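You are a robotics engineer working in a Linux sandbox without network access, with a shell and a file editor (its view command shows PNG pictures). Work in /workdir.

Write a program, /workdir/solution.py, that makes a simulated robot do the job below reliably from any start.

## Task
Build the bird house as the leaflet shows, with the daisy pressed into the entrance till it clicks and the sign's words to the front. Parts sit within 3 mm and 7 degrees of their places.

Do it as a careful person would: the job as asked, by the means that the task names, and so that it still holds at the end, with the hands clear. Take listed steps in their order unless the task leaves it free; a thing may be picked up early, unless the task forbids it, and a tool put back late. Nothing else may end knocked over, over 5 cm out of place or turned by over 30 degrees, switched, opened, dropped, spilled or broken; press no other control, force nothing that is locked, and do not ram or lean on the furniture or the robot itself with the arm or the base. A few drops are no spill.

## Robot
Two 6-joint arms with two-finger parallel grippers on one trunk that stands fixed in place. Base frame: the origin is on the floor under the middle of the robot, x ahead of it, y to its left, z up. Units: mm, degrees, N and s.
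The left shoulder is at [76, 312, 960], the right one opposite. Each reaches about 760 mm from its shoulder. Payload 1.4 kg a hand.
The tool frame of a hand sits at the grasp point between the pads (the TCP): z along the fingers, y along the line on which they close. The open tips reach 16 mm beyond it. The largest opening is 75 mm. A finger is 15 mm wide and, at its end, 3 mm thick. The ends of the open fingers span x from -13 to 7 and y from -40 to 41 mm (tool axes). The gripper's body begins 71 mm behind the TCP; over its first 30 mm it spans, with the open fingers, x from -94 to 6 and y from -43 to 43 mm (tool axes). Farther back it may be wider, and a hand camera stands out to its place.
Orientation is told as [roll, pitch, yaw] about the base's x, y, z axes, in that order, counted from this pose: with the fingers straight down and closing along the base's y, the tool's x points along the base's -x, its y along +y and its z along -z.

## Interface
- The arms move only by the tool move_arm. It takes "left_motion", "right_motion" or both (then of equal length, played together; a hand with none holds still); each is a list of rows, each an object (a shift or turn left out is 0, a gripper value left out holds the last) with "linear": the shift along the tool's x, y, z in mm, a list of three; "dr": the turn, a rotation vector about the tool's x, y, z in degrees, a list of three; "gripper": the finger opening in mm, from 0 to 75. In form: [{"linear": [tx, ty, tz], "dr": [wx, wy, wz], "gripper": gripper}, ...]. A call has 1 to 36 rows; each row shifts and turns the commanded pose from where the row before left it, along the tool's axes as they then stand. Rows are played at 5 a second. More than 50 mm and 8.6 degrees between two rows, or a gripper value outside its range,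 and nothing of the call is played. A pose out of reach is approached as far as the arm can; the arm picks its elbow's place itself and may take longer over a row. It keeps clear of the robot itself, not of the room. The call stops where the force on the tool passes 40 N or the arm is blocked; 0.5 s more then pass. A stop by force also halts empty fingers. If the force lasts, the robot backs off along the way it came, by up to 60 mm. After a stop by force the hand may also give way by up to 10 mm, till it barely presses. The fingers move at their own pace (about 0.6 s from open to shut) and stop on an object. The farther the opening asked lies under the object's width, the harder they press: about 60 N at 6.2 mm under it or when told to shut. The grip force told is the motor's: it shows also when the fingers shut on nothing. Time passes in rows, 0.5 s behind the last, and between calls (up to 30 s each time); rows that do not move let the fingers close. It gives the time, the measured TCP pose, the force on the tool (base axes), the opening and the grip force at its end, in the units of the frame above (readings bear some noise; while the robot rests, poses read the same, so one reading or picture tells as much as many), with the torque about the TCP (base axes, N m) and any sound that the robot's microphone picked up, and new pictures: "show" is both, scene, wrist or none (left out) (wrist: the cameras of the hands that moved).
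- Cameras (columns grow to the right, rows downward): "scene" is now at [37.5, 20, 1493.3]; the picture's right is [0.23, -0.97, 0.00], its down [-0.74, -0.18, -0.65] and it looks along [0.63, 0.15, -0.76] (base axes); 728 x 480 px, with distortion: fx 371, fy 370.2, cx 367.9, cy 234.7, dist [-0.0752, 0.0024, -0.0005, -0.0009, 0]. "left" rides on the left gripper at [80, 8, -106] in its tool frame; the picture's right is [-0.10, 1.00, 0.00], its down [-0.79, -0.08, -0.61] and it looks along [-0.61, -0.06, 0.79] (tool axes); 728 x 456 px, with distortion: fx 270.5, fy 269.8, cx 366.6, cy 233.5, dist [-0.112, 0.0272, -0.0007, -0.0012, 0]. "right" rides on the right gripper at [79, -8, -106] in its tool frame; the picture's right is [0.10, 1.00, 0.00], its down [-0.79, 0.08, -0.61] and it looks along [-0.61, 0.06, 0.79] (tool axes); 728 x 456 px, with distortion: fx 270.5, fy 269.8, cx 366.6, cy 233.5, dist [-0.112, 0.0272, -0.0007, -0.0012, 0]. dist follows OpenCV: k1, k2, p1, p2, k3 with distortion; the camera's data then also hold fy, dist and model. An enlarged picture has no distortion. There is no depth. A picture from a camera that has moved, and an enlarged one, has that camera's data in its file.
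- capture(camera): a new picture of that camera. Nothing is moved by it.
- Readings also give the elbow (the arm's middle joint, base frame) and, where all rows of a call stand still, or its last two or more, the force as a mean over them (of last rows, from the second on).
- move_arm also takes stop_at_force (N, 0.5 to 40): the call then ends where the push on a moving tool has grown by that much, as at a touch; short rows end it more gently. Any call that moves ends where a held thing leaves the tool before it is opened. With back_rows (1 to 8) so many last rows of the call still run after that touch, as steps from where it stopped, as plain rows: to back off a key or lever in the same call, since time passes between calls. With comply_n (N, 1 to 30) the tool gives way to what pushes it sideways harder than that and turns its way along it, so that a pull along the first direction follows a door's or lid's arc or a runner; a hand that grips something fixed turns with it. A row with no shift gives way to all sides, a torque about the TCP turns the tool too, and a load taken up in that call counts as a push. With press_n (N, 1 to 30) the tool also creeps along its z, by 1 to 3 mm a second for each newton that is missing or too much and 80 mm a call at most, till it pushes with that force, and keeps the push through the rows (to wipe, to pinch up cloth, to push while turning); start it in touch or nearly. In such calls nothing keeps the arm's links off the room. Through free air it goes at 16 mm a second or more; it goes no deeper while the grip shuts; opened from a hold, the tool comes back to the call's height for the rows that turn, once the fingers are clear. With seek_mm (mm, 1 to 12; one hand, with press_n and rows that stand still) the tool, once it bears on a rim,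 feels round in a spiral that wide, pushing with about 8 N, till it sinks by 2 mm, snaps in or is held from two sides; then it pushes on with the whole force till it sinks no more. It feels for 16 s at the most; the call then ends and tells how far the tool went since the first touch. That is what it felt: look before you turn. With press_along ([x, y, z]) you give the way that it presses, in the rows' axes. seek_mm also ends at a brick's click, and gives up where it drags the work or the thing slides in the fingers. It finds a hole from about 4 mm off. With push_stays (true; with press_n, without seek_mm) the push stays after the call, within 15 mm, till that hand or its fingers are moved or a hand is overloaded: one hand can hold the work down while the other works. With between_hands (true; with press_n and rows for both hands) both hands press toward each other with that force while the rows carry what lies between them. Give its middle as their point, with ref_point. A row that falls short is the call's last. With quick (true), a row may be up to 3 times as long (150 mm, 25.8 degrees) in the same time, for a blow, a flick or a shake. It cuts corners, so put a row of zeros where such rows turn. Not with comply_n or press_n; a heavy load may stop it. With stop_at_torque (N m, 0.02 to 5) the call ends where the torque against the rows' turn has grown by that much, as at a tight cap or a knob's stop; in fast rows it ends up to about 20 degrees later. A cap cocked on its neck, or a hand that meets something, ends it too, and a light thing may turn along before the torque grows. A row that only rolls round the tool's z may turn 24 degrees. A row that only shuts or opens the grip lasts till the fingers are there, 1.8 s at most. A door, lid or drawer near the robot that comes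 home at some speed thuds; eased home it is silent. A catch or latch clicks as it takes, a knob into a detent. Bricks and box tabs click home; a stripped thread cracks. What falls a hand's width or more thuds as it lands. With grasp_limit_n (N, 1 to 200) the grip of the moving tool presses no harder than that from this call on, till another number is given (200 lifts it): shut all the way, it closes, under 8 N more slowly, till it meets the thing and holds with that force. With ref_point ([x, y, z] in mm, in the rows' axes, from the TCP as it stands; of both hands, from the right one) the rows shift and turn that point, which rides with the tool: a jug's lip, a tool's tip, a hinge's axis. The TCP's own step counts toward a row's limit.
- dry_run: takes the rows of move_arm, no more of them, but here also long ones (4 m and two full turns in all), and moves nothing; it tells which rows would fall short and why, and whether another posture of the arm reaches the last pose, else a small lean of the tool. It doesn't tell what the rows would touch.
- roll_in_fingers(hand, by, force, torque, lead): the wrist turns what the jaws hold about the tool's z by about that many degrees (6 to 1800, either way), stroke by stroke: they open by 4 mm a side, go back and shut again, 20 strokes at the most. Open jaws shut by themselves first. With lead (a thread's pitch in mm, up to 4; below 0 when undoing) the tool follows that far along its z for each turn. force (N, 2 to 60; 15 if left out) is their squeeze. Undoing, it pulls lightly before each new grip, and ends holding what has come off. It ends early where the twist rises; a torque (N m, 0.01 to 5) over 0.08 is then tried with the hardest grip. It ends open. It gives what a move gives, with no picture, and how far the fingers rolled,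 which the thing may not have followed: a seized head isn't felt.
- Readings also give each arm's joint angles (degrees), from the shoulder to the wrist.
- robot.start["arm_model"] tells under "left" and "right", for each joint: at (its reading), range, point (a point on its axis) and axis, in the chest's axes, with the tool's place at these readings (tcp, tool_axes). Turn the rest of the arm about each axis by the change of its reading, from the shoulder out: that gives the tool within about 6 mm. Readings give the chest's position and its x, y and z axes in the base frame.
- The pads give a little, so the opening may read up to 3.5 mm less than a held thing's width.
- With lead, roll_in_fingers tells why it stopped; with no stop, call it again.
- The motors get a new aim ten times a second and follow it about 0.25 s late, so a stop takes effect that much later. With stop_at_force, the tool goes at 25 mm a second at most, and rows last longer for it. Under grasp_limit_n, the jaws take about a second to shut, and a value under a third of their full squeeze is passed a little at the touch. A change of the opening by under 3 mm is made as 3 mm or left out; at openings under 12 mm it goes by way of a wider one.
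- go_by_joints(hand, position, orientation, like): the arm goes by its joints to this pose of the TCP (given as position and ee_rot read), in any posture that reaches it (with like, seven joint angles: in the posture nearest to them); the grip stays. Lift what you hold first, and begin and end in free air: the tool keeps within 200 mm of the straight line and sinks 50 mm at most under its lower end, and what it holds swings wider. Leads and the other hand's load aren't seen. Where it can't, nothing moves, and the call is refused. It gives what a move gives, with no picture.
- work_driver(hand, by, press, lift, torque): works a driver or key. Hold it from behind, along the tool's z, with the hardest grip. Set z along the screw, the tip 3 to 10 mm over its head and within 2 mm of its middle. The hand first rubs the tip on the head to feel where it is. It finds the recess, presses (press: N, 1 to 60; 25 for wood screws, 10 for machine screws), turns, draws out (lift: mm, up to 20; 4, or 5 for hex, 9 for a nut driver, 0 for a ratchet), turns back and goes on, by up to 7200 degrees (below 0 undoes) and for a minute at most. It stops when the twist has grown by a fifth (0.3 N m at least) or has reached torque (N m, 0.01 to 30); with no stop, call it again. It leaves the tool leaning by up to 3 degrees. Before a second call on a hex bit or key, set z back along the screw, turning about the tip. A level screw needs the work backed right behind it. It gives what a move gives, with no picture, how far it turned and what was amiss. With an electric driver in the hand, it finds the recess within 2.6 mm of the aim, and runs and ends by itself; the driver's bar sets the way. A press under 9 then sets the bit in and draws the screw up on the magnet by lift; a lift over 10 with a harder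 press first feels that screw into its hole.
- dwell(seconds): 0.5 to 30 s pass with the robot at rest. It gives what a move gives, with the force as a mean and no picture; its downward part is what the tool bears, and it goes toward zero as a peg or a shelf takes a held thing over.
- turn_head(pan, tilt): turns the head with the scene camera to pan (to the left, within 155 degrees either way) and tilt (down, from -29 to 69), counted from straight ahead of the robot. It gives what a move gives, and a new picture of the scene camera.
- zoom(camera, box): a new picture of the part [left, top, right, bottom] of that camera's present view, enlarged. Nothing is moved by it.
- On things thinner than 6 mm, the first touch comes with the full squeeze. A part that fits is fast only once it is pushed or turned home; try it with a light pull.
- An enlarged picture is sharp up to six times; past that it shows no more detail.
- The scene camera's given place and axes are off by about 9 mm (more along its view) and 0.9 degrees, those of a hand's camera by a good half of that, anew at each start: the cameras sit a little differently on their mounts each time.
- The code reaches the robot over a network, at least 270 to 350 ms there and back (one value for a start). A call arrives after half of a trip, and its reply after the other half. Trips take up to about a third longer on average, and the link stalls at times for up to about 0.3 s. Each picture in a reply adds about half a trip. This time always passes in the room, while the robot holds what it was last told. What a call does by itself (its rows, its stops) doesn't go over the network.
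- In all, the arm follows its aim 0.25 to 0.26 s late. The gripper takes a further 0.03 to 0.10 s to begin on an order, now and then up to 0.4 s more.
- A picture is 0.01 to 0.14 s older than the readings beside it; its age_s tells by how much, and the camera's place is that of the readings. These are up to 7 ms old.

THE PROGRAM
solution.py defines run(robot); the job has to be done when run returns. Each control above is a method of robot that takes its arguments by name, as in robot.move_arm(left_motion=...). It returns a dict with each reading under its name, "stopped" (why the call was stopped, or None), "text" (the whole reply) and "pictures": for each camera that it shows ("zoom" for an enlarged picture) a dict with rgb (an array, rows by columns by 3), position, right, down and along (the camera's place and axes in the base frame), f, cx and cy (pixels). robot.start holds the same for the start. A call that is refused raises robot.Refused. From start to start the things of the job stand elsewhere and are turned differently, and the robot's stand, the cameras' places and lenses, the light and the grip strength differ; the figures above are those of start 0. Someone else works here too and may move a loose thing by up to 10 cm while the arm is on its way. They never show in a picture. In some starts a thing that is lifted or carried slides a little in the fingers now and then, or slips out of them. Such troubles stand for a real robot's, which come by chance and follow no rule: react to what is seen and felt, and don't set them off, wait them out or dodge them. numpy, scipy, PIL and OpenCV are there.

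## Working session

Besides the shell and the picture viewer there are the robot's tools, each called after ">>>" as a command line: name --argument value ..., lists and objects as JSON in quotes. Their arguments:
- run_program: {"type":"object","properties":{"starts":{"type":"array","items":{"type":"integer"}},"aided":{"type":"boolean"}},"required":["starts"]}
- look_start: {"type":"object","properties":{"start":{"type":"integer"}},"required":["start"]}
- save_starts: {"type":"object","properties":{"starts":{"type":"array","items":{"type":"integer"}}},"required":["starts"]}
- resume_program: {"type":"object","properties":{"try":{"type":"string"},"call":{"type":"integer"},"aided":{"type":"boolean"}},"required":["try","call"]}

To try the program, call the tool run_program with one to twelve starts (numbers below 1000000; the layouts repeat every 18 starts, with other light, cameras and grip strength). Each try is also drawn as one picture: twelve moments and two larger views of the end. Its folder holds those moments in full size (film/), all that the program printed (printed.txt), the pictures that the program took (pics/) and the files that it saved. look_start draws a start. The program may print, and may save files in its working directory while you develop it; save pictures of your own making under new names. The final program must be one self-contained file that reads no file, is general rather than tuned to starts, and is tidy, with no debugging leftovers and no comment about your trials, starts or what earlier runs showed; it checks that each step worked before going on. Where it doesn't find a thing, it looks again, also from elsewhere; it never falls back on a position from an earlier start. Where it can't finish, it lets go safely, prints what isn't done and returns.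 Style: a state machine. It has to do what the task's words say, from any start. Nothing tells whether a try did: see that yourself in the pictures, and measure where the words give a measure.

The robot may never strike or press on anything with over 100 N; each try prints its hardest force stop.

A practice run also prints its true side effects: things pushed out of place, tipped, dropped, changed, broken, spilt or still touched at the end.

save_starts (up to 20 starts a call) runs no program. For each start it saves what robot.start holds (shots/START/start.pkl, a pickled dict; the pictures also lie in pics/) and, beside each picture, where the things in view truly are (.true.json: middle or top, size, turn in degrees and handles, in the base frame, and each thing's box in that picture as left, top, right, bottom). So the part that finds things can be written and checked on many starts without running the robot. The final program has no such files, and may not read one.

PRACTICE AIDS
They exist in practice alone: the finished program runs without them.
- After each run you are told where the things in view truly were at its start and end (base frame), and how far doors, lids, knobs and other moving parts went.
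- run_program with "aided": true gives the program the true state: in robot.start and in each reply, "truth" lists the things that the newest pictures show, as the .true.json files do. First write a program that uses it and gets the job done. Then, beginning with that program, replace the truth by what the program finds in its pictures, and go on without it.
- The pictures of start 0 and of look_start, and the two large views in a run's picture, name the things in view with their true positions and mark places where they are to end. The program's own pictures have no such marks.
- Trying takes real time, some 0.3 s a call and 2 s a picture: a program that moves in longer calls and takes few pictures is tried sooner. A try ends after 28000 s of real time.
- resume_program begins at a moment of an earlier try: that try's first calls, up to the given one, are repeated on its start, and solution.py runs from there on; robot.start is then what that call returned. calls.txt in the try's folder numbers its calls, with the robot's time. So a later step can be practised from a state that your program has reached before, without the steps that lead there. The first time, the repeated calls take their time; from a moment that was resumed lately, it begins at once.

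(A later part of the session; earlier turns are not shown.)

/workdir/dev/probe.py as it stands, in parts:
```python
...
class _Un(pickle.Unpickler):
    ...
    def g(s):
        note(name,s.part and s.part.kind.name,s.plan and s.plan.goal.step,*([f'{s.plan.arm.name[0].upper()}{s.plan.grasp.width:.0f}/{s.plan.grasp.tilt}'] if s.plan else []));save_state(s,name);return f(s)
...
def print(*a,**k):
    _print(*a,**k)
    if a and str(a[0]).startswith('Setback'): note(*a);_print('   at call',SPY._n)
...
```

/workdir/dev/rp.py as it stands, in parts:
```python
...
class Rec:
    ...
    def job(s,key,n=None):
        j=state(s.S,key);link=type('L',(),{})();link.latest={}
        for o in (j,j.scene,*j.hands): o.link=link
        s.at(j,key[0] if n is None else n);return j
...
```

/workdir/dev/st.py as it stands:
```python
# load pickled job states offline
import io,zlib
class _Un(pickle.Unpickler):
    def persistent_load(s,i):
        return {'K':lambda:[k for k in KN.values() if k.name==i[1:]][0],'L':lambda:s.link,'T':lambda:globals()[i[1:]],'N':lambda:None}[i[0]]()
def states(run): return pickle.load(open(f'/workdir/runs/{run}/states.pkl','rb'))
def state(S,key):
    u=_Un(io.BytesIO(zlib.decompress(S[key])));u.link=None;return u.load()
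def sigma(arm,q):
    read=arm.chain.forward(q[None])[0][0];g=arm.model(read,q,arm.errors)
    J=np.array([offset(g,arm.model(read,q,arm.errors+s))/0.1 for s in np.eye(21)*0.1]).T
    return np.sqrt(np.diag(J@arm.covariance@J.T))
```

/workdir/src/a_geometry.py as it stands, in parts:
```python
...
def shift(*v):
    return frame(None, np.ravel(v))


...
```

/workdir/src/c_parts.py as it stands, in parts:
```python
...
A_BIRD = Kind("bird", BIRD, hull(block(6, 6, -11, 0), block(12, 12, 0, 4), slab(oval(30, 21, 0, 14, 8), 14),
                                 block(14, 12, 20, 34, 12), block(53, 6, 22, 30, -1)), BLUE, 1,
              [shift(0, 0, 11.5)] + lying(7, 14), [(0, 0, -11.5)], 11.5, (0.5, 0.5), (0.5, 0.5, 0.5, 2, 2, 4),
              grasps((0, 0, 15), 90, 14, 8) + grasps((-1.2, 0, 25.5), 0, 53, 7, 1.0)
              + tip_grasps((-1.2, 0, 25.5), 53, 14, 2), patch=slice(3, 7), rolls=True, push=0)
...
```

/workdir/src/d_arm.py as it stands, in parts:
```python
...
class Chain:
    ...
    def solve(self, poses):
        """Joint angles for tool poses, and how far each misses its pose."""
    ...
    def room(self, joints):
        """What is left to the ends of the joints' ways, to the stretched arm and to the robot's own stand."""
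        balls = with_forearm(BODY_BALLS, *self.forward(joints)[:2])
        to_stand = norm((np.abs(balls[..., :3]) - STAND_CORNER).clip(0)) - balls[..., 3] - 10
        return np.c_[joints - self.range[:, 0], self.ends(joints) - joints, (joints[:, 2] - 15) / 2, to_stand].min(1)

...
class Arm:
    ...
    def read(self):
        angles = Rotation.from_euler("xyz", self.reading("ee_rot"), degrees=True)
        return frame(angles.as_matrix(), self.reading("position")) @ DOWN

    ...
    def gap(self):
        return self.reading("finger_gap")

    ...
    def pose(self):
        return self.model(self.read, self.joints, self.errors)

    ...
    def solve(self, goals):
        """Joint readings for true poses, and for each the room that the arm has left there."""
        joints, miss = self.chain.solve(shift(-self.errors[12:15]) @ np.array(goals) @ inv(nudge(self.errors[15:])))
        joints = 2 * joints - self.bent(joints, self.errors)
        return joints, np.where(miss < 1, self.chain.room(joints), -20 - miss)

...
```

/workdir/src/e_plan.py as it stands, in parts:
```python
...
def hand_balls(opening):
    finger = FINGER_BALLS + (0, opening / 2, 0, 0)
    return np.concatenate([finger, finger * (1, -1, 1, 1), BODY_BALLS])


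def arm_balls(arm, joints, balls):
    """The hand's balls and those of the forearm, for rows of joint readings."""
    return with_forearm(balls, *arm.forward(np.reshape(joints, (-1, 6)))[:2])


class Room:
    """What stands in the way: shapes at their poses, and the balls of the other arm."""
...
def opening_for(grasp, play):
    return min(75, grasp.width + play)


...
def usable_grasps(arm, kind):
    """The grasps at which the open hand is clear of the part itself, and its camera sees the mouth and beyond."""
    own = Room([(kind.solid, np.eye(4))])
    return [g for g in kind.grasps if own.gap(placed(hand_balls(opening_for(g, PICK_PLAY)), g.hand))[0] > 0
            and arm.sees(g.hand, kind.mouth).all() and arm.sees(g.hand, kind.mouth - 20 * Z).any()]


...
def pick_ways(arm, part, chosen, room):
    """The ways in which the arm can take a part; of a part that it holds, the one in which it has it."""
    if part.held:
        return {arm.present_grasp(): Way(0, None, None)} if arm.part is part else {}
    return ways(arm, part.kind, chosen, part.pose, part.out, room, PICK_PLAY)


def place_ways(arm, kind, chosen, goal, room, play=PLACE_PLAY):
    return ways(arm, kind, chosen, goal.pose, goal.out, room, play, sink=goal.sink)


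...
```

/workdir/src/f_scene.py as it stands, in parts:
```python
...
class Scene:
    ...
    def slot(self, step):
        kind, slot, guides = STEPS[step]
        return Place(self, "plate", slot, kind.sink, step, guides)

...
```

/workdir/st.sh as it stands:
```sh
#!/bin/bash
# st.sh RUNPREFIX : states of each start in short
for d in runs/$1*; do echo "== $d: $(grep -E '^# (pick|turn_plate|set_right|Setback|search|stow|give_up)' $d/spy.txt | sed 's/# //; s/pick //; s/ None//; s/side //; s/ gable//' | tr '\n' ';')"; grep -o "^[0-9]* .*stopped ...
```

```bash
cd /workdir && cat src/f_scene.py
```

```text
# ---------------------------------------------------------------- what stands where

MAP_STEP, MAP_LEVEL = 3.0, 753.0
MAP_CORNER = np.array([130.0, -720.0])
MAP = np.stack(np.meshgrid(np.arange(MAP_CORNER[0], 860, MAP_STEP), np.arange(MAP_CORNER[1], 720, MAP_STEP),
                           [MAP_LEVEL]), -1)[:, :, 0]
BASES = {"plate": PLATE, **BOARDS}
SURE = 0.47  # the share of its edges that has to show for a thing to count as seen
TOLERANCE = 2.7


def nearest_twin(kind, pose, wanted):
    return min((pose @ twin for twin in kind.twins), key=lambda twin: norm(rotvec(inv(twin) @ wanted)))


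def seated(kind, slot, seat):
    """Whether a part is in its slot. What sways is set right afterwards, so it may be farther off."""
    middle = shift(kind.shape.middle)
    miss = offset(nearest_twin(kind, slot, seat) @ middle, seat @ middle)
    return norm(miss[:3] / ((4.5, 12, 4) if kind in CROWN else TOLERANCE)) < 1 and norm(miss[3:]) < 6.3


class Chart:
    """A view laid flat on the table, in which things are looked for by their colour and size."""

    def __init__(self, view):
        self.eye = view.pose[:3, 3]
        points = apply(inv(view.pose), MAP)
        pixels = view.pixels(points)
        self.shown = view.inside(pixels) & (points[..., 2] > 0.5 * norm(points))
        self.tones = np.log(view.sample(view.soft(0.8), pixels)) @ TONES
        tones = self.tones[self.shown]
        self.table = np.median(tones[tones[:, 0] >= np.median(tones[:, 0])], 0)

    def likeness(self, colour):
        away = norm(self.tones[..., 1:] - self.table[1:] - colour) / (0.04 + 0.4 * norm(colour))
        return np.float32(np.exp(-away ** 2) * self.shown)

    def changes(self, other):
        return np.float32(np.clip(norm(cv2.GaussianBlur(self.tones - other.tones, (0, 0), 0.8)) / 0.05 - 1, 0, 1))

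    def outlines(self, shape, pose):
        """The chart's polygons that a shape covers."""
        found = []
        for solid in shape.solids:
            rays = apply(pose, solid.edges()[:, 0]) - self.eye
            flat = self.eye[:2] + rays[:, :2] * ((MAP_LEVEL - self.eye[2]) / np.minimum(rays[:, 2:], -20))
            found.append(cv2.convexHull(np.float32((flat - MAP_CORNER) / MAP_STEP))[:, 0])
        return found

    def mask(self, things, size=MAP.shape[:2], corner=0):
        mask = np.zeros(size, np.float32)
        for shape, pose in things:
            for outline in self.outlines(shape, pose):
                cv2.fillConvexPoly(mask, np.int32((outline - corner) * 16), 1.0, shift=4)
        return mask

    def likely(self, likeness, shape, poses, places=4):
        """Shifts each pose to where its shape covers most of the likeness. Gives the best ones, place by place."""
        found = []
        for pose in poses:
            points = np.concatenate(self.outlines(shape, pose))
            corner = np.floor(points.min(0)) - 5
            stamp = self.mask([(shape, pose)], np.int32(points.max(0) - corner + 6)[::-1], corner)
            rim = cv2.dilate(stamp, np.ones((7, 7))) - stamp
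            scores = cv2.filter2D(likeness, -1, stamp / stamp.sum() - 0.7 * rim / rim.sum(), anchor=(0, 0),
                                  borderType=cv2.BORDER_CONSTANT)
            scale = MAP_STEP * (self.eye[2] - apply(pose, shape.middle)[2]) / (self.eye[2] - MAP_LEVEL)
            for _ in range(places):
                _, score, _, cell = cv2.minMaxLoc(scores)
                cv2.circle(scores, cell, 15, -1.0, -1)
                found.append((score, shift(*(cell - corner) * scale, 0) @ pose))
        groups = []
        for score, pose in sorted(found, key=lambda pair: -pair[0]):
            near = [g for g in groups if norm(apply(g[0], shape.middle) - apply(pose, shape.middle)) < 40]
            if near:
                near[0].append(pose)
            elif score > 0.08 and len(groups) < places:
                groups.append([pose])
        return groups


class Part:
    """A part of the kit. Once built in, it has a step of the leaflet and a seat on the plate.

    A loose one has a pose, if that is known, and the shift out that frees it; last is where it was last seen.
    """

    def __init__(self, kind):
        self.kind, self.pose, self.step, self.seat = kind, None, None, None
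        self.out, self.held, self.last = Z * RISE, False, None

    def lose(self, last):
        self.pose, self.step, self.out, self.held, self.last = None, None, Z * RISE, False, last


class Place:
    """Where a part can be put: a slot on a base, with the step of the leaflet that this does, if any."""

    def __init__(self, scene, base, slot, sink, step=None, guides=(), cost=0.0):
        self.base, self.slot, self.sink, self.step, self.guides, self.cost = base, slot, sink, step, guides, cost
        self.pose = scene.bases[base] @ slot
        self.out = self.pose[:3, 2] * (sink + HOVER) if sink else Z * RISE


class Scene:
    """The plate, the boards and the parts, as the head's camera shows them."""

    def __init__(self, link):
        self.link, self.bases, self.parts = link, {}, [Part(step.kind) for step in STEPS]
        self.mounting, self.pans, self.view, self.chart = np.eye(4), [0, 18, -18], None, None
        self.origin = np.zeros(3)  # where the robot stands, in the frame of the head's camera

    @property
    def middle(self):
        return (self.bases["left"][:3, 3] + self.bases["right"][:3, 3]) / 2

    @property
    def scenery(self):
        return SCENERY, shift(*self.middle[:2], 0)

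    @property
    def stand(self):
        return STAND, shift(self.origin)

    def built(self, step):
        return next((part for part in self.parts if part.step == step), None)

    def pose_of(self, part, plate=None):
        return part.pose if part.step is None else (self.bases["plate"] if plate is None else plate) @ part.seat

    def standing(self, *but):
        return [part for part in self.parts if part not in but and not part.held and self.pose_of(part) is not None]

    def cover(self, *but, plate=None):
        """What may hide things from a camera."""
        return ([(part.kind.shape, self.pose_of(part, plate)) for part in self.standing(*but)]
                + [(BASES[name], plate if name == "plate" and plate is not None else pose)
                   for name, pose in self.bases.items() if name not in but])

    def obstacles(self, *but):
        return ([TABLE, self.stand, self.scenery]
                + [(BASES[name], pose) for name, pose in self.bases.items() if name not in but]
                + [(part.kind.solid, self.pose_of(part)) for part in self.standing(*but)])

    def house(self, *but):
        """The built-in parts as one shape on the plate."""
        return Shape([solid.moved(part.seat) for part in self.standing(*but) if part.step is not None
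                      for solid in part.kind.shape.solids])

    def nearest_base(self, point):
        return min(self.bases, key=lambda name: BASES[name].distance(self.bases[name], [point])[0])

    def ground(self, point):
        """The height of the plate, board or table under a point."""
        return max([TABLE_TOP] + [pose[2, 3] for name, pose in self.bases.items()
                                  if BASES[name].solids[0].holds(apply(inv(pose), [point])[:, :2])[0]])

    def grounded(self, kind, pose, eye):
        """The pose, shifted along the line of sight till the part rests on what is under it."""
        points = apply(pose, kind.shape.points)
        lowest = points[:, 2].min()
        foot = points[points[:, 2] < lowest + 1].mean(0)
        return shift((eye - foot) * (self.ground(foot) - lowest) / (eye - foot)[2]) @ pose

    def close_view(self, shape, pose, margin=10):
        view = self.link.enlarge("scene", self.view, apply(inv(self.view.pose) @ pose, shape.points), margin)
        view.pose = self.view.pose
        return view

    def survey(self):
        """Brings all places up to date; the arms have to be out of the way."""
        first, before = not self.bases, self.chart
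        self.view = View(self.link.call("turn_head", pan=self.pans[0], tilt=52)["pictures"]["scene"])
        self.view.pose = self.view.pose @ self.mounting
        if first:
            self.gauge()
        self.find_bases(Chart(self.view), 6.0 if first else 0.3)
        if first:
            self.level()
        self.chart = Chart(self.view)
        changes = None if before is None else self.chart.changes(before)
        for part in self.standing():
            if part.step is None and changes is not None:
                mask = self.chart.mask([(part.kind.solid, part.pose)])
                if (changes * mask).sum() > 0.1 * mask.sum():
                    self.confirm(part)
        self.find_in_holders()
        for part in self.missing():
            self.find_in_slot(part) or self.hunt(part, self.chart, changes, self.close_view)
        self.inspect(changes)

    def missing(self):
        return [part for part in self.parts if self.pose_of(part) is None and not part.held]

    def inspect(self, changes):
        """Makes sure that the built-in parts are in their seats; one that shows elsewhere is loose again."""
        built = [part for part in self.standing() if part.step is not None and part.kind is not A_DAISY]
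        view = built and self.close_view(self.house(), self.bases["plate"], 12)
        for part in built:
            pose, step, seen = self.pose_of(part), part.step, self.measure(part, view)
            if seen.support < 0.4 and seen.shown > 20:
                part.lose(pose)
                if not (self.find_in_slot(part) or self.hunt(part, self.chart, changes, self.close_view)):
                    part.step = step

    def measure(self, part, view):
        """Sights a built-in part. If it has swayed or leans, that is its seat from now on."""
        kind, pose, cover = part.kind, self.pose_of(part), self.cover(part)
        slot = nearest_twin(kind, self.slot(part.step).pose, pose)
        seen = other = locate([view], kind.shape, pose, np.array(kind.wobble) * 2, None, cover, pose)
        if kind in CROWN:
            other = locate([view], kind.shape, slot, (4, 4, 0.3, 1, 1.5, 3), ((6, 0.5), (12, 0.5), *[None] * 4),
                           cover, slot)
        elif kind is A_POST and seen.support < 0.8 and seen.shown > 20:
            other = locate([view], kind.shape, slot, (1, 1, 1, 4, 4, 4), (None, None, None, (6, 0.5), (6, 0.5), None),
                           cover, slot)
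        if other.support > max(0.55, seen.support + (-0.1 if kind in CROWN else 0.12)):
            part.seat = inv(self.bases["plate"]) @ other.pose
            return other
        return seen

    def askew(self, strictness):
        """The built-in parts that have to be set right, each with the motion that does it."""
        plate, found = self.bases.get("plate"), []
        crown = [part for part in self.standing() if part.step is not None and part.kind in CROWN]
        sways = [STEPS[part.step].slot[:2, 3] - part.seat[:2, 3] for part in crown]
        if self.built(ROOF_STEP) and norm(sways).max() > strictness:
            found.append((self.built(ROOF_STEP), plate @ shift(*np.mean(sways, 0), 0) @ inv(plate)))
        for post in filter(None, map(self.built, range(len(POST_HOLES)))):
            slot = nearest_twin(A_POST, STEPS[post.step].slot, post.seat)
            if not seated(A_POST, slot, post.seat):
                found.append((post, plate @ slot @ inv(plate @ post.seat)))
        return found

    def find_bases(self, chart, height_spread):
        spread, bases = (8, 8, height_spread, height_spread / 6, height_spread / 6, 5), dict(self.bases)
        for name, shape in BASES.items():
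            cover = [(part.kind.shape, self.pose_of(part)) for part in self.standing()] + [self.stand]
            for guesses in self.base_guesses(chart, name, bases):
                view = self.close_view(shape, guesses[0], 20) if name == "plate" else self.view
                best = locate([view], shape, guesses, spread, across(view, guesses, 12, 1.5, 6, 1.5), cover)
                if best.support > SURE:
                    bases[name] = standing(*best.pose[:2, 3], guesses[0][2, 3], yaw_of(best.pose))
                    break
            else:
                self.pans.append(self.pans.pop(0))
                raise Trouble(f"the {name if name == 'plate' else name + ' board'} is not to be seen")
        self.bases = bases

    @staticmethod
    def base_guesses(chart, name, bases):
        if name in bases:
            yield [bases[name]]
        if name == "plate":
            poses = [standing(450, 0, PLATE_TOP, yaw) for yaw in range(0, 180, 6)]
            for group in chart.likely(chart.likeness(LAWN), PLATE, poses, 2):
                yield [group[0], group[0] @ turn(Z * 180)]
        else:
            side = 1 if name == "left" else -1
            likeness = chart.likeness(BROWN) * np.float32(side * (MAP[..., 1] - bases["plate"][1, 3]) > 0)
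            poses = [standing(450, 300 * side, BOARD_TOP, yaw) for yaw in range(-120, -59, 3)]
            for group in chart.likely(likeness, BOARD, poses, 2):
                yield group[:1]

    def remount(self, motion):
        """Takes in that the camera is so far from where it is told to be."""
        pose = motion @ self.view.pose
        self.mounting, self.view.pose = self.mounting @ inv(self.view.pose) @ pose, pose

    def gauge(self):
        """Corrects the camera's height by the size at which it shows the plate."""
        for poses in self.base_guesses(Chart(self.view), "plate", {}):
            view, sight = self.close_view(PLATE, poses[0], 20), (self.view.pose - poses[0])[:3, 3]
            guesses = [shift(sight * share) @ pose for pose in poses for share in np.linspace(-0.06, 0.06, 7)]
            seen = locate([view], PLATE, guesses, (8, 8, 8, 1.3, 1.3, 5), across(view, poses, 12, 1.5, 6, 1.5),
                          [self.stand])
            if seen.support > SURE:
                self.remount(shift(0, 0, PLATE_TOP - seen.pose[2, 3]))
                return

    def level(self):
        """Corrects the camera's height and lean, so that the plate and the boards lie on the table."""
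        names = list(self.bases)
        views = [self.close_view(BASES[name], self.bases[name]) for name in names]

        def tilted(v):
            return about(self.middle, nudge(np.r_[0, 0, v[:3], 0]))

        def moved(v, k):
            return self.bases[names[k]] @ standing(v[3 + 3 * k], v[4 + 3 * k], 0, v[5 + 3 * k])

        items = [(view, BASES[name], lambda v, k=k: tilted(v) @ moved(v, k), [self.stand])
                 for k, name in enumerate(names) for view in (self.view, views[k])]
        fit = Fit(items[::2], [10, 1, 1] + [10, 10, 2] * 3).refine((10, 7, 5, 3))
        fit.items = Fit(items, fit.spread).items
        fit.refine((5, 3, 2, 2))
        self.remount(inv(tilted(fit.value)))
        self.bases = {name: moved(fit.value, k) for k, name in enumerate(names)}

    def sight(self, part, view, guesses, lean=0.5):
        return locate([view], part.kind.shape, guesses, (5, 5, lean + 0.5, lean, lean, 8),
                      across(view, guesses, 7, 1, 9, 3), self.cover(part))

    def confirm(self, part):
        seen = self.sight(part, self.close_view(part.kind.shape, part.pose), part.pose)
        if seen.support > SURE:
            part.pose = seen.pose
        else:
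            part.lose(part.pose)

    def home(self):
        """Where the plate is best built on: between the boards, facing the robot, within easy reach of both arms."""
        x, y = np.clip(self.origin[:2] + (430, 30), self.middle[:2] - (85, 28), self.middle[:2] + (85, 28))
        return standing(x, y, PLATE_TOP, -90)

    def astray(self):
        """How far the plate is from home, in multiples of what does not matter."""
        return np.abs(offset(self.home(), self.bases["plate"]) / (12, 12, 9, 9, 9, 6)).max()

    def way_home(self):
        """The plate's poses on its way home; it makes wide turns midway between the boards."""
        plate, home, (x, y, _) = self.bases["plate"], self.home(), self.middle
        swing, path = wrap(yaw_of(home) - yaw_of(plate)), [plate]

        def slide(place):
            way = (place - path[-1][:3, 3]) * (1, 1, 0)
            path.extend([shift(way * share) @ path[-1] for share in np.linspace(0, 1, 1 + round(norm(way) / 12))[1:]])

        if abs(swing) > 30:
            slide(np.array([np.clip(home[0, 3], x - 50, x + 40), y, 0]))
        path += [path[-1] @ turn(Z * swing * share) for share in np.linspace(0, 1, 1 + round(abs(swing) / 5))[1:]]
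        slide(home[:3, 3])
        return path

    def open_steps(self):
        return [step for step in range(len(STEPS)) if self.built(step) is None]

    def slot(self, step):
        kind, slot, guides = STEPS[step]
        return Place(self, "plate", slot, kind.sink, step, guides)

    def holders(self, kind, *but):
        """The places in those of a kind's holders that hold no part."""
        places = [Place(self, side, shift(place), size[2] if kind.sink > 50 else kind.sink)
                  for side in BOARDS for other, place, size in HOLDERS[side] if other is kind]
        return [place for place in places if self.vacant(place, *but)]

    def vacant(self, place, *but):
        return all(norm((place.pose - self.pose_of(part))[:3, 3]) > 10 for part in self.standing(*but))

    def sockets(self, part, goal):
        """Where a part can be stood up on its way to its goal: holders, and the open slots of its kind."""
        kind = part.kind
        slots = [self.slot(step) for step in self.open_steps() if STEPS[step].kind is kind]
        slots = [slot for slot in slots if kind is A_BIRD or not slot.guides and slot.step != goal.step]
        return [Place(self, place.base, place.slot @ turn(Z * yaw), place.sink, None, place.guides, 2)
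                for place in self.holders(kind, part) + slots if self.vacant(place, part)
                for yaw in range(0, 360 // len(kind.twins), 45 if kind is A_BIRD else 180)]

    def rests(self, part):
        """Where a part can be laid down on the boards, well clear of everything."""
        kind, places = part.kind, []
        for side, rest, yaw in itertools.product(BOARDS, kind.rests, range(0, 360, 45)):
            if kind in (A_POST, A_BIRD) and rest[2, 2] > 0.9:
                continue
            slots = [standing(x, y, 0, yaw) @ rest for x in range(-105, 106, 35) for y in range(-105, 106, 35)]
            poses = self.bases[side] @ np.array(slots)
            balls = placed(kind.balls, poses)
            inside = (np.abs(placed(kind.balls, slots)[..., :2]) < (135, 145)).all((1, 2))
            balls[..., 2] = BOARD_TOP + 10
            gaps = Room([(shape, pose) for shape, pose in self.obstacles(part) if shape is not BOARDS[side]]
                        + [(hull(*BOARDS[side].solids[1:]), self.bases[side])]).gap(balls) * inside
            merit = np.minimum(gaps, 20) - 0.03 * norm(poses[:, :2, 3] - self.bases["plate"][:2, 3])
            if gaps[merit.argmax()] > 8:
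                places.append(Place(self, side, slots[merit.argmax()], 0, cost=4))
        return places

    def find_in_holders(self):
        guessed = []
        for part in self.missing():
            for place in self.holders(part.kind)[:1]:
                part.pose = place.pose
                guessed.append(part)
        for part in guessed:
            guesses = [part.pose @ turn(Z * yaw) for yaw in ((0, 90, 180, 270) if part.kind is A_BIRD else (0,))]
            best = self.sight(part, self.close_view(part.kind.shape, part.pose), guesses)
            part.pose = best.pose if best.support > SURE else None

    def find_in_slot(self, part):
        """Looks for a part in the open slot at which it was last seen. Tells whether it is there, seated or not."""
        kind = part.kind
        for place in map(self.slot, self.open_steps() if part.last is not None else ()):
            if STEPS[place.step].kind is kind and norm((place.pose - part.last)[:3, 3]) < 25:
                guesses = [place.pose @ nudge((0, 0, height, x, y, 0)) for height in {0, min(kind.sink, 11), kind.sink}
                           for x, y in grid((12, 12), (12, 12))]
                view = self.close_view(kind.shape, place.pose, 14)
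                seen = locate([view], kind.shape, place.pose, np.array(kind.wobble) * 2, None, self.cover(part))
                if seen.support < 0.6:
                    seen = self.sight(part, view, guesses, 6)
                if seen.support > SURE:
                    self.settle(part, place, inv(self.bases["plate"]) @ seen.pose)
                    return True
        return False

    def settle(self, part, place, seat):
        """Notes where a part stands on a base. It is built in if it sits right, but the daisy only by its click."""
        part.pose, part.out = self.bases[place.base] @ seat, place.out
        if place.step is not None and part.kind is not A_DAISY and seated(part.kind, place.slot, seat):
            part.step, part.seat = place.step, seat

    def hunt(self, part, chart, changes, close_view):
        """Looks for a part everywhere, in all the ways in which it can lie. Tells whether it is found."""
        kind = part.kind
        side = "left" if any(holder[0] is kind for holder in HOLDERS["left"]) else "right"
        near = self.bases[side][:2, 3] if part.last is None else part.last[:2, 3]
        poses = [standing(*near, MAP_LEVEL, yaw) @ rest for rest in kind.rests
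                 for yaw in range(0, 360 // len(kind.twins) if abs(rest[2, 2]) > 0.9 else 360, 15)]
        free = 1 - chart.mask([(p.kind.solid, self.pose_of(p)) for p in self.standing()] + [self.scenery])
        free *= np.abs(MAP[..., 1] - self.middle[1]) < 580
        likeness = chart.likeness(kind.colour) * free
        for likeness in ([] if changes is None else [(likeness + 0.3 * free) * changes]) + [likeness]:
            for group in chart.likely(likeness, kind.patch, poses):
                guesses = [self.grounded(kind, pose, chart.eye) for pose in group[:48]]
                view = close_view(kind.shape, guesses[0], 14)
                best = self.sight(part, view, guesses, 0.3)
                best = better(self.sight(part, view, self.grounded(kind, best.pose, chart.eye), 0.3),
                              self.sight(part, view, guesses, 4))
                if best.support > SURE:
                    part.pose = best.pose
                    return True
        return False
```

```bash
cd /workdir && ./st.sh 032_start121 | tail -30; cat > dev/t50.py <<'E'
exec(open('/workdir/dev/rp.py').read())
R=Rec('032_start121')
print(R.keys[-14:])
key=[k for k in R.keys if k[1]=='choose'][-1]
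j=R.job(key);sc=j.scene
b=[p for p in sc.parts if p.kind is A_BIRD][0]
print(b.pose.round(2) if b.pose is not None else None,b.out)
print({k:v[:3,3].round() for k,v in sc.bases.items()})
for arm in j.hands:
    us=usable_grasps(arm,A_BIRD);room=arm.room(b)
    a=pick_ways(arm,b,us,room)
    print(arm.name,len(us),[(g.width,g.tilt,g.low,round(w.cost,1)) for g,w in a.items()])
    pl=place_ways(arm,A_BIRD,us,sc.slot(13),room)
    print(' place',[(g.width,g.tilt,g.low,round(w.cost,1)) for g,w in pl.items()])
E
python dev/t50.py
```

```text
== runs/032_start121: post 2 L20/20;turn_plate post;post 0 R20/30;post 1 L20/30;post 3 L20/20;wall 4 L71/45;wall 5 L71/35;plain 6 L71/40;entrance 7 L71/40;daisy 8 R30/-20;sign 9 R48/50;fence R5/30;fence 10 L64/40;fence 11 R5/30;roof 12 R14/30;Setback: the roof sticks on its way in.;Setback: the roof has slid in the fingers.;set_right roof;Setback: the bird cannot be brought to its place.;Setback: the bird cannot be brought to its place.;Setback: the bird cannot be brought to its place.;Setback: the bird cannot be brought to its place.;Setback: the bird cannot be brought to its place.;Setback: the bird cannot be brought to its place.;give_up bird;
492:snap 
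[(750, 'plan_righting'), (750, 'recover'), (750, 'survey'), (753, 'choose'), (753, 'recover'), (753, 'survey'), (756, 'choose'), (756, 'recover'), (756, 'survey'), (759, 'choose'), (759, 'recover'), (759, 'survey'), (759, 'give_up'), (759, 'finish')]
[[  -0.      0.      1.    570.35]
 [   1.     -0.      0.   -420.31]
 [   0.      1.     -0.    756.76]
 [   0.      0.      0.      1.  ]] [ 0.  0. 35.]
{'plate': array([442., -36., 766.]), 'left': array([401., 233., 756.]), 'right': array([ 395., -338.,  756.])}
left 144 []
 place [(14, 40, False, np.float64(2.1)), (14, 50, False, np.float64(1.1)), (14, 60, False, np.float64(1.0)), (53, 40, False, np.float64(0.5)), (53, 50, False, np.float64(0.4)), (14, 70, False, np.float64(0.9)), (53, 60, False, np.float64(0.4)), (53, 40, True, np.float64(0.5)), (14, 80, False, np.float64(1.0)), (53, 50, True, np.float64(0.4)), (53, 70, False, np.float64(0.4)), (14, 90, False, np.float64(4.2)), (53, 60, True, np.float64(0.4)), (53, 80, False, np.float64(3.4)), (53, 70, True, np.float64(3.4)), (53, 90, False, np.float64(3.5)), (53, 80, True, np.float64(3.4)), (53, 100, False, np.float64(5.6)), (53, 90, True, np.float64(3.5)), (53, 100, True, np.float64(5.5))]
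right 144 []
 place [(14, 40, False, np.float64(1.3)), (14, 50, False, np.float64(1.1)), (53, 30, False, np.float64(0.7)), (14, 60, False, np.float64(1.0)), (53, 40, False, np.float64(0.4)), (53, 50, False, np.float64(0.4)), (14, 70, False, np.float64(1.0)), (53, 60, False, np.float64(0.3)), (53, 40, True, np.float64(0.4)), (14, 80, False, np.float64(4.3)), (53, 50, True, np.float64(0.4)), (53, 70, False, np.float64(0.4)), (14, 90, False, np.float64(4.8)), (53, 60, True, np.float64(0.3)), (53, 80, False, np.float64(3.4)), (53, 70, True, np.float64(0.4)), (53, 90, False, np.float64(3.5)), (53, 80, True, np.float64(3.4)), (53, 90, True, np.float64(3.5))]
```

```bash
cd /workdir && cat > dev/t50.py <<'E'
exec(open('/workdir/dev/rp.py').read())
R=Rec('032_start121')
key=[k for k in R.keys if k[1]=='choose'][-1]
j=R.job(key);sc=j.scene
b=[p for p in sc.parts if p.kind is A_BIRD][0]
arm=j.hands[1];room=arm.room(b)
print(arm.shoulder,sc.middle,sc.origin)
us=usable_grasps(arm,A_BIRD)
for g in A_BIRD.grasps:
    if g.width<50: continue
    h=b.pose@g.hand
    if h[2,2]>-0.3: continue
    q,s=arm.solve([h,shift(0,0,35)@h])
    print(g.tilt,g.low,g in us,'z',h[:3,2].round(2),'x',h[:3,0].round(2),'slack',s.round(1),'gap',room.gap(arm_balls(arm,q,hand_balls(opening_for(g,14)))).round(1), 'scenery',Room([sc.scenery]).gap(arm_balls(arm,q,hand_balls(opening_for(g,14)))).round(1))
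E
python dev/t50.py
```

```text
[  59.8 -299.9  919.2] [398.3  -52.56 756.  ] [ 3.67 -0.42  0.1 ]
20 False True z [-0.94 -0.   -0.34] x [-0.34 -0.    0.94] slack [-239.6 -239.6] gap [-3.8 11.9] scenery [36. 36.]
30 False True z [-0.87 -0.   -0.5 ] x [-0.5  -0.    0.87] slack [-216.5 -216.7] gap [-3.9 11.8] scenery [36. 36.]
40 False True z [-0.77 -0.   -0.64] x [-0.64 -0.    0.77] slack [-194.4 -194.8] gap [-6.8  9.7] scenery [36. 36.]
50 False True z [-0.64 -0.   -0.77] x [-0.77 -0.    0.64] slack [-172.9 -173.7] gap [-4.6  5. ] scenery [36. 36.]
60 False True z [-0.5  -0.   -0.87] x [-0.87 -0.    0.5 ] slack [-151.5 -152.7] gap [-7.1  1.9] scenery [36. 36.]
40 True True z [-0.77 -0.   -0.64] x [-0.64 -0.    0.77] slack [-196.3 -197. ] gap [-4.  11.5] scenery [36. 36.]
50 True True z [-0.64 -0.   -0.77] x [-0.77 -0.    0.64] slack [-174. -175.] gap [-6.8  7.9] scenery [36. 36.]
70 False True z [-0.34 -0.   -0.94] x [-0.94 -0.    0.34] slack [-128.9 -130.5] gap [-7.5  3.7] scenery [36. 36.]
-20 False True z [-0.94 -0.   -0.34] x [ 0.34  0.   -0.94] slack [-186.3 -186.7] gap [-4.1  7.1] scenery [36. 36.]
60 True True z [-0.5  -0.   -0.87] x [-0.87 -0.    0.5 ] slack [-151.8 -153.2] gap [-6.2  5.6] scenery [36. 36.]
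80 False True z [-0.17 -0.   -0.98] x [-0.98 -0.    0.17] slack [-102.7 -105. ] gap [-8.3 14.7] scenery [36. 36.]
-30 False True z [-0.87 -0.   -0.5 ] x [ 0.5   0.   -0.87] slack [-162.3 -162.9] gap [-4.7  6. ] scenery [36. 36.]
70 True True z [-0.34 -0.   -0.94] x [-0.94 -0.    0.34] slack [-128.3 -130.2] gap [-4.1  7.5] scenery [36. 36.]
90 False True z [-0.  0. -1.] x [-1. -0.  0.] slack [-69.9 -73.2] gap [-7.3 18.2] scenery [36. 36.]
-40 False True z [-0.77 -0.   -0.64] x [ 0.64  0.   -0.77] slack [-139.9 -140.7] gap [-6.5  4.8] scenery [36. 36.]
80 True True z [-0.17 -0.   -0.98] x [-0.98 -0.    0.17] slack [-101.1 -103.7] gap [-4.4 18.7] scenery [36. 36.]
100 False True z [ 0.17  0.   -0.98] x [-0.98 -0.   -0.17] slack [-29.3 -35.7] gap [-5.4 28.5] scenery [36. 36.]
-50 False True z [-0.64 -0.   -0.77] x [ 0.77  0.   -0.64] slack [-118.3 -119.4] gap [-6.  10.3] scenery [36. 36.]
90 True True z [-0.  0. -1.] x [-1. -0.  0.] slack [-70.2 -73.7] gap [-3.9 21.5] scenery [36. 36.]
-40 True True z [-0.77 -0.   -0.64] x [ 0.64  0.   -0.77] slack [-141.7 -142.7] gap [-5.3  8.4] scenery [36. 36.]
110 False True z [ 0.34  0.   -0.94] x [-0.94 -0.   -0.34] slack [19.6 18.1] gap [-4.8 30.2] scenery [36. 36.]
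-60 False True z [-0.5  -0.   -0.87] x [ 0.87  0.   -0.5 ] slack [-94.8 -96.6] gap [-8.5 14.7] scenery [36. 36.]
100 True True z [ 0.17  0.   -0.98] x [-0.98 -0.   -0.17] slack [-34.3 -38.4] gap [-0.9 32.5] scenery [36. 36.]
-50 True True z [-0.64 -0.   -0.77] x [ 0.77  0.   -0.64] slack [-119.3 -120.7] gap [-3.7 13.8] scenery [36. 36.]
120 False True z [ 0.5   0.   -0.87] x [-0.87 -0.   -0.5 ] slack [30.2 29.4] gap [-5.1 29.9] scenery [36. 36.]
-70 False True z [-0.34 -0.   -0.94] x [ 0.94  0.   -0.34] slack [-64.3 -67.2] gap [-8.5 17.5] scenery [35.9 36. ]
110 True True z [ 0.34  0.   -0.94] x [-0.94 -0.   -0.34] slack [19.1 17.5] gap [ 0.4 35.4] scenery [36. 36.]
-60 True True z [-0.5  -0.   -0.87] x [ 0.87  0.   -0.5 ] slack [-95.2 -97.2] gap [-4.1 19.2] scenery [36. 36.]
-80 False True z [-0.17 -0.   -0.98] x [ 0.98  0.   -0.17] slack [-26.2 -29.8] gap [-4.8 16.4] scenery [10.8 16.4]
120 True True z [ 0.5   0.   -0.87] x [-0.87 -0.   -0.5 ] slack [30.2 29.2] gap [ 0.4 35.4] scenery [36. 36.]
-70 True True z [-0.34 -0.   -0.94] x [ 0.94  0.   -0.34] slack [-63.7 -66.9] gap [-3.7 22. ] scenery [36. 36.]
-90 False True z [-0.  0. -1.] x [ 1.  0. -0.] slack [-48.2 -48.2] gap [-3.3 24.4] scenery [24.4 24.4]
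130 True True z [ 0.64  0.   -0.77] x [-0.77 -0.   -0.64] slack [38.1 37.5] gap [ 0.4 35.4] scenery [36. 36.]
-80 True True z [-0.17 -0.   -0.98] x [ 0.98  0.   -0.17] slack [-24.  -28.4] gap [ 0.  16.6] scenery [10.5 16.6]
-100 False True z [ 0.17  0.   -0.98] x [0.98 0.   0.17] slack [-47.5 -47.5] gap [-4.2 30.8] scenery [36. 36.]
140 True True z [ 0.77  0.   -0.64] x [-0.64 -0.   -0.77] slack [44.2 44. ] gap [-10.7  23. ] scenery [36. 36.]
-90 True True z [-0.  0. -1.] x [ 1.  0. -0.] slack [-48.2 -48.2] gap [ 0.4 24.4] scenery [24.4 24.4]
-100 True True z [ 0.17  0.   -0.98] x [0.98 0.   0.17] slack [-47.6 -47.6] gap [ 0.4 35.4] scenery [36. 36.]
-110 False True z [ 0.34  0.   -0.94] x [0.94 0.   0.34] slack [-47.3 -47.3] gap [-4.8 30.2] scenery [36. 36.]
-110 True True z [ 0.34  0.   -0.94] x [0.94 0.   0.34] slack [-47.4 -47.4] gap [ 0.4 35.4] scenery [36. 36.]
-120 False True z [ 0.5   0.   -0.87] x [0.87 0.   0.5 ] slack [-47.7 -47.7] gap [-5.1 29.9] scenery [36. 36.]
-120 True True z [ 0.5   0.   -0.87] x [0.87 0.   0.5 ] slack [-47.7 -47.7] gap [ 0.4 35.4] scenery [36. 36.]
-130 True True z [ 0.64  0.   -0.77] x [0.77 0.   0.64] slack [-48.6 -48.6] gap [-15.2  19.8] scenery [36. 36.]
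-140 True True z [ 0.77  0.   -0.64] x [0.64 0.   0.77] slack [-50.3 -50.3] gap [-17.5  -0.5] scenery [36. 36.]
```

```bash
cd /workdir && cat src/d_arm.py
```

```text
# ---------------------------------------------------------------- arms

JOINTS = [0, 1, 3, 4, 5, 6]
STIFFNESS = np.array([80, 80, 80, 15, 10, 10])  # N m per radian
FINEST = 5.0  # pixels per mm, beyond which no picture is enlarged
STAND_CORNER = np.array([142, 423, 894])
BODY_BALLS = np.array([(x, y, z, 11) for x in np.linspace(-87, -1, 6) for y in np.linspace(-36, 36, 5)
                       for z in (-68, -94)]
                      + [(-44, 0, -120, 50), (-44, 0, -160, 55), (90, 0, -118, 28), (60, 0, -122, 16),
                         (30, 0, -125, 16)])


def placed(balls, poses):
    """Balls (x, y, z, radius) at each of several poses."""
    poses = np.array(poses).reshape(-1, 4, 4)
    centres = balls[:, :3] @ poses[:, :3, :3].swapaxes(1, 2) + poses[:, None, :3, 3]
    return np.concatenate([centres, np.broadcast_to(balls[:, 3:], centres.shape[:2] + (1,))], 2)


def with_forearm(balls, tools, points):
    """A hand's balls and those of its forearm, for tool poses and the joints' points that go with them."""
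    share = np.linspace(0, 1, 5)[:, None]
    forearm = points[:, 2:3] * (1 - share) + points[:, 3:4] * share
    return np.concatenate([placed(balls, tools), np.concatenate([forearm, np.full((len(tools), 5, 1), 52)], 2)], 1)


class Chain:
    """The joints of one arm."""

    def __init__(self, model, chest):
        self.rest = np.array(model["at"])[JOINTS]
        self.range = np.array(model["range"])[JOINTS]
        self.points = np.array(model["point"])[JOINTS] + chest
        self.axes = unit(np.array(model["axis"])[JOINTS])
        self.tool = frame(Rotation.from_matrix(np.array(model["tool_axes"]).T).as_matrix(), model["tcp"] + chest)
        self.skews = np.array([np.cross(np.eye(3), axis) for axis in self.axes])
        self.squares = self.skews @ self.skews

    def forward(self, joints):
        """Tool poses, and the joints' points and axes, for rows of joint angles."""
        angles = np.radians(joints - self.rest)[..., None, None]
        turns = np.eye(3) + np.sin(angles) * self.skews + (1 - np.cos(angles)) * self.squares
        links = np.tile(np.eye(4), (len(joints), 6, 1, 1))
        links[..., :3, :3] = turns
        links[..., :3, 3] = self.points - np.einsum("njab,jb->nja", turns, self.points)
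        for k in range(1, 6):
            links[:, k] = links[:, k - 1] @ links[:, k]
        points = np.einsum("njab,jb->nja", links[..., :3, :3], self.points) + links[..., :3, 3]
        return links[:, 5] @ self.tool, points, np.einsum("njab,jb->nja", links[..., :3, :3], self.axes)

    def solve(self, poses):
        """Joint angles for tool poses, and how far each misses its pose."""
        poses = np.array(poses).reshape(-1, 4, 4)
        side = self.axes[0, 2]
        away = poses[:, :3, 3] - self.points[0]
        heading = np.degrees(np.arctan2(away[:, 1], away[:, 0]))
        twist = wrap(np.degrees(np.arctan2(-poses[:, 0, 1], poses[:, 1, 1])) - heading)
        joints = np.tile([0.0, 50.0, 75.0, 35.0, 90.0, 0.0], (len(poses), 1))
        joints[:, 0], joints[:, 5] = side * heading, -side * twist
        for _ in range(16):
            tools, points, axes = self.forward(joints)
            miss = np.c_[poses[:, :3, 3] - tools[:, :3, 3],
                         200 * Rotation.from_matrix(poses[:, :3, :3] @ tools[:, :3, :3].swapaxes(1, 2)).as_rotvec()]
            if norm(miss).max() < 0.05:
                break
            slopes = np.concatenate([np.cross(axes, tools[:, None, :3, 3] - points), 200 * axes], 2)
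            step = np.degrees(np.linalg.solve(slopes @ slopes.swapaxes(1, 2) + 40 * np.eye(6),
                                              slopes @ miss[..., None]))[..., 0]
            joints += step * np.minimum(1, 25 / (np.abs(step).max(1, keepdims=True) + 1e-9))
        return joints, norm(miss)

    def ends(self, joints):
        """The upper ends of the joints' ways; the wrist's comes earlier the farther the upper arm leans out."""
        return self.range[:, 1] - joints[..., 1:2].clip(0) * (0, 0, 0, 0.19, 0, 0)

    def room(self, joints):
        """What is left to the ends of the joints' ways, to the stretched arm and to the robot's own stand."""
        balls = with_forearm(BODY_BALLS, *self.forward(joints)[:2])
        to_stand = norm((np.abs(balls[..., :3]) - STAND_CORNER).clip(0)) - balls[..., 3] - 10
        return np.c_[joints - self.range[:, 0], self.ends(joints) - joints, (joints[:, 2] - 15) / 2, to_stand].min(1)

    def raised(self, joints, lift, fold=0):
        """A higher posture, and with fold one that is nearer to the shoulder."""
        joints = joints + (0, -lift - fold, fold, lift, 0, 0)
        return joints.clip(self.range[:, 0] + 5, self.ends(joints) - 5)


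SIDEWAYS = frame(np.array([Y, Z, X]).T)
FINGER_FACE = np.array([(0.6, 14.7), (2.55, 14.7), (7.7, -12.7), (22.15, -46.5), (0.6, -46.5)])
FINGER_MARKS = {side: Shape([], [mark(FINGER_FACE * (side, 1), 6.0, SIDEWAYS)], 1.0) for side in (-1, 1)}
FINGER_PROFILE = np.array([(-0.7, 17), (3.5, 17), (9, -12), (24.5, -47), (26, -62), (1, -62)])
FINGER_BLADE = np.array([(7, 17), (-7, 17), (-52, -33), (-88, -55), (-88, -62), (7, -62)])
FINGERS = {side: Shape([Prism(FINGER_PROFILE * (side, 1), -6, 7, SIDEWAYS), slab(FINGER_BLADE, 4, 1.5 * side)], (), 50)
           for side in (-1, 1)}
PALM = Shape([block(102, 90, -90, -59, -43)], (), 50)


def finger_rim(points):
    return (points[:, 2] > -45) & ((np.abs(points[:, 1]) > 1) | (points[:, 2] > 14.6))


class Arm:
    """One arm with its hand and camera. It learns where the hand truly is from what that camera sees.

    The unknowns are six joint offsets, six joint gains, a shift of the shoulder and a shift and turn of the tool.
    """

    SPREAD = np.r_[1.3, 1, 1, 3, 3, 3, [0.5] * 6, 12, 12, 4, [2.5] * 3, [0.4] * 3]
    NOISE = np.r_[[0.9] * 3, [0.18] * 3]

    def __init__(self, link, name):
        start = link.robot.start
        self.link, self.name, self.side = link, name, 1 if name == "left" else -1
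        self.chain = Chain(start["arm_model"][name], np.array(start["chest position"]))
        self.shoulder = self.chain.points[0]
        self.lens = View(start["pictures"][name])
        self.mount = inv(self.read) @ self.lens.pose
        self.errors, self.covariance = np.zeros(len(self.SPREAD)), np.diag(self.SPREAD ** 2)
        self.aim = self.read

    def reading(self, key):
        return self.link.latest[f"{self.name}_{key}"]

    @property
    def read(self):
        angles = Rotation.from_euler("xyz", self.reading("ee_rot"), degrees=True)
        return frame(angles.as_matrix(), self.reading("position")) @ DOWN

    @property
    def joints(self):
        return np.array(self.reading("joint angles"))[JOINTS]

    @property
    def gap(self):
        return self.reading("finger_gap")

    @property
    def force(self):
        return np.array(self.reading("force"))

    @property
    def pose(self):
        return self.model(self.read, self.joints, self.errors)

    @property
    def lag(self):
        """Where the aim lies, seen from the hand."""
        return inv(self.read) @ self.aim

    def bent(self, joints, errors):
        return joints + errors[:6] + errors[6:12] * (joints - (0, 40, 70, 50, 90, 0)) / 50

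    def model(self, read, joints, errors):
        plain, true = self.chain.forward(np.array([joints, self.bent(joints, errors)]))[0]
        return shift(errors[12:15]) @ true @ inv(plain) @ read @ nudge(errors[15:])

    def forward(self, joints):
        """True tool poses, and the joints' points and axes, for rows of joint readings."""
        tools, points, axes = self.chain.forward(self.bent(joints, self.errors))
        return shift(self.errors[12:15]) @ tools @ nudge(self.errors[15:]), points + self.errors[12:15], axes

    def solve(self, goals):
        """Joint readings for true poses, and for each the room that the arm has left there."""
        joints, miss = self.chain.solve(shift(-self.errors[12:15]) @ np.array(goals) @ inv(nudge(self.errors[15:])))
        joints = 2 * joints - self.bent(joints, self.errors)
        return joints, np.where(miss < 1, self.chain.room(joints), -20 - miss)

    def reads_for(self, goals):
        """The readings at which the hand is truly at the goals."""
        joints = self.solve(goals)[0]
        return [read @ inv(self.model(read, q, self.errors)) @ goal
                for goal, q, read in zip(goals, joints, self.chain.forward(joints)[0])]

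    def strain(self, force, point=None):
        """The lead of the aim at which the soft joints exert a force (through a point) and no twist."""
        joints = self.joints
        tools, points, axes = self.forward(joints[None])
        levers = ((tools[0, :3, 3] if point is None else point) - points[0]) / 1000
        bend = np.degrees(np.cross(axes[0], levers) @ force / STIFFNESS)
        here, there = self.chain.forward(np.array([joints, joints + bend]))[0]
        return inv(here) @ there

    def learn(self, pose, doubt=1.0):
        """Takes in that the hand has been seen at this pose; the doubt scales the noise of that sighting."""
        read, joints = self.read, self.joints
        for _ in range(2):
            guess = self.model(read, joints, self.errors)
            slopes = np.array([offset(guess, self.model(read, joints, self.errors + step)) / 0.1
                               for step in np.eye(len(self.errors)) * 0.1]).T
            spread = slopes @ self.covariance @ slopes.T + np.diag(2 * (doubt * self.NOISE) ** 2)
            gain = self.covariance @ slopes.T @ np.linalg.inv(spread)
            self.errors = self.errors + gain @ offset(guess, pose)
            self.covariance = self.covariance - gain @ slopes @ self.covariance
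        self.covariance += np.diag((0.02 * self.SPREAD) ** 2)

    def cover(self, pose=np.eye(4)):
        """What of the hand may hide things from its camera."""
        return [(FINGERS[s], pose @ shift(0, s * self.gap / 2, 0)) for s in (-1, 1)] + [(PALM, pose)]

    def sees(self, pose, points):
        """Which points lie in the camera's view while the hand is at a pose."""
        return self.lens.inside(self.lens.pixels(apply(inv(pose @ self.mount), points)), 14)

    def picture(self, points=None, margin=12):
        """A picture, placed in the tool's frame; enlarged so that it holds the points (in that frame) if given."""
        if points is None:
            view = self.link.capture(self.name)
        else:
            view = self.link.enlarge(self.name, self.lens, apply(inv(self.mount), points), margin)
        view.pose = self.mount
        return view

    def calibrate(self):
        """Finds where the camera sits on the hand, from the outline of the fingers at two openings."""
        items, given = [], self.mount
        for opening in (20, 75):
            self.grip(opening)
            view = self.picture([(6, y, z) for y in (-45, 45) for z in (16, -30)])
            items += [(view, FINGER_MARKS[s], lambda v, at=shift(0, s * self.gap / 2, 0):
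                       given @ inv(nudge(v)) @ inv(given) @ at, (), finger_rim) for s in (-1, 1)]
        fit = Fit(items, [5, 5, 8, 0.4, 0.4, 0.4])
        fit.search(grid((11, 0.6), (11, 0.6), (18, 1.5), None, None, None), 2.4).refine((12, 8, 5, 3, 2, 2))
        if fit.support > 0.5:
            self.mount = given @ nudge(fit.value)
        return fit.support > 0.5

    def rows(self, reads, speed):
        """Rows that take the aim through poses, starting and ending gently."""
        poses = [self.aim] + list(reads)
        lengths = [max(norm(d[:3]) / speed, norm(d[3:]) / min(7.5, speed / 3.5), 1e-6)
                   for d in map(offset, poses[:-1], poses[1:])]
        counts = np.maximum(1, np.ceil(lengths)).astype(int)
        steps = []
        for k, count in enumerate(counts):
            marks = list(np.arange(1, count + 1) / count)
            if k == 0 and lengths[k] > 0.9:
                marks.insert(0, 0.35 / count)
            if k == len(counts) - 1 and lengths[k] > 0.9:
                marks.insert(-1, 1 - 0.3 / count)
            steps += [between(poses[k], poses[k + 1], share) for share in marks]
        return steps

    def motion(self, steps):
        return [{"linear": d[:3].tolist(), "dr": d[3:].tolist()} for d in map(offset, [self.aim] + steps, steps)]

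    def play(self, steps, opening=None, **options):
        """Takes the aim through these poses, one to a row where it can. Tells whether nothing stopped it."""
        steps = [between(a, b, (k + 1) / count) for a, b in zip([self.aim] + steps, steps)
                 for count in [1 + int(max(norm(offset(a, b).reshape(2, 3)) / (48, 8.3)))] for k in range(count)]
        for first in range(0, len(steps), 36):
            part = steps[first:first + 36]
            rows = self.motion(part)
            if opening is not None:
                rows[0]["gripper"] = float(opening)
            reply = self.link.call("move_arm", **{f"{self.name}_motion": rows}, **options)
            cut = reply["stopped"] is not None or "out of reach" in reply["text"]
            self.aim = self.read if cut else part[-1]
            if cut:
                return False
        return True

    def grip(self, opening, **options):
        self.play([self.aim], opening, **options)

    def go(self, *goals, speed=30, lag=np.eye(4), **options):
        """Moves through true poses, allowing for a lag."""
        return self.play(self.rows([read @ lag for read in self.reads_for(goals)], speed), **options)

    def settle(self, goal, within=1.0):
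        """Corrects the aim until the hand is at the goal, but does not force it there. Gives what it misses by."""
        wanted, first = self.reads_for([goal])[0], self.aim
        for _ in range(5):
            miss = offset(self.read, wanted)
            aim = self.aim @ nudge(miss * (1.0 if norm(miss[:3]) > 3 else 0.75))
            if norm(miss.reshape(2, 3)).max() < within or norm((aim - first)[:3, 3]) > 9:
                break
            self.play(self.rows([aim], 10))
        return norm((self.read - wanted)[:3, 3])


class Link:
    """The line to the robot; it keeps the latest readings."""

    def __init__(self, robot):
        self.robot, self.latest = robot, dict(robot.start)

    def call(self, control, **arguments):
        try:
            reply = getattr(self.robot, control)(**arguments)
        except self.robot.Refused as refusal:
            raise Trouble(f"the robot refused a call ({refusal})") from refusal
        if "left_position" in reply:
            self.latest = reply
        return reply

    def capture(self, camera):
        return View(self.call("capture", camera=camera)["pictures"][camera])

    def enlarge(self, camera, lens, points, margin):
        """An enlarged picture that holds the points, which are given in the camera's axes."""
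        pixels = lens.pixels(points)
        size = np.array([lens.width, lens.height])
        low, high = (pixels.min(0) - margin).clip(0, size), (pixels.max(0) + margin).clip(0, size)
        finest = lens.focal[0] / max(np.median(points[:, 2]), 100) / FINEST
        half = size * max(((high - low) / size).max(), 1 / 6, finest) / 2
        if half[0] > 0.42 * size[0]:
            return self.capture(camera)
        middle = ((low + high) / 2).clip(half, size - half)
        box = [int(round(v)) for v in (*(middle - half), *(middle + half))]
        return View(self.call("zoom", camera=camera, box=box)["pictures"]["zoom"])
```

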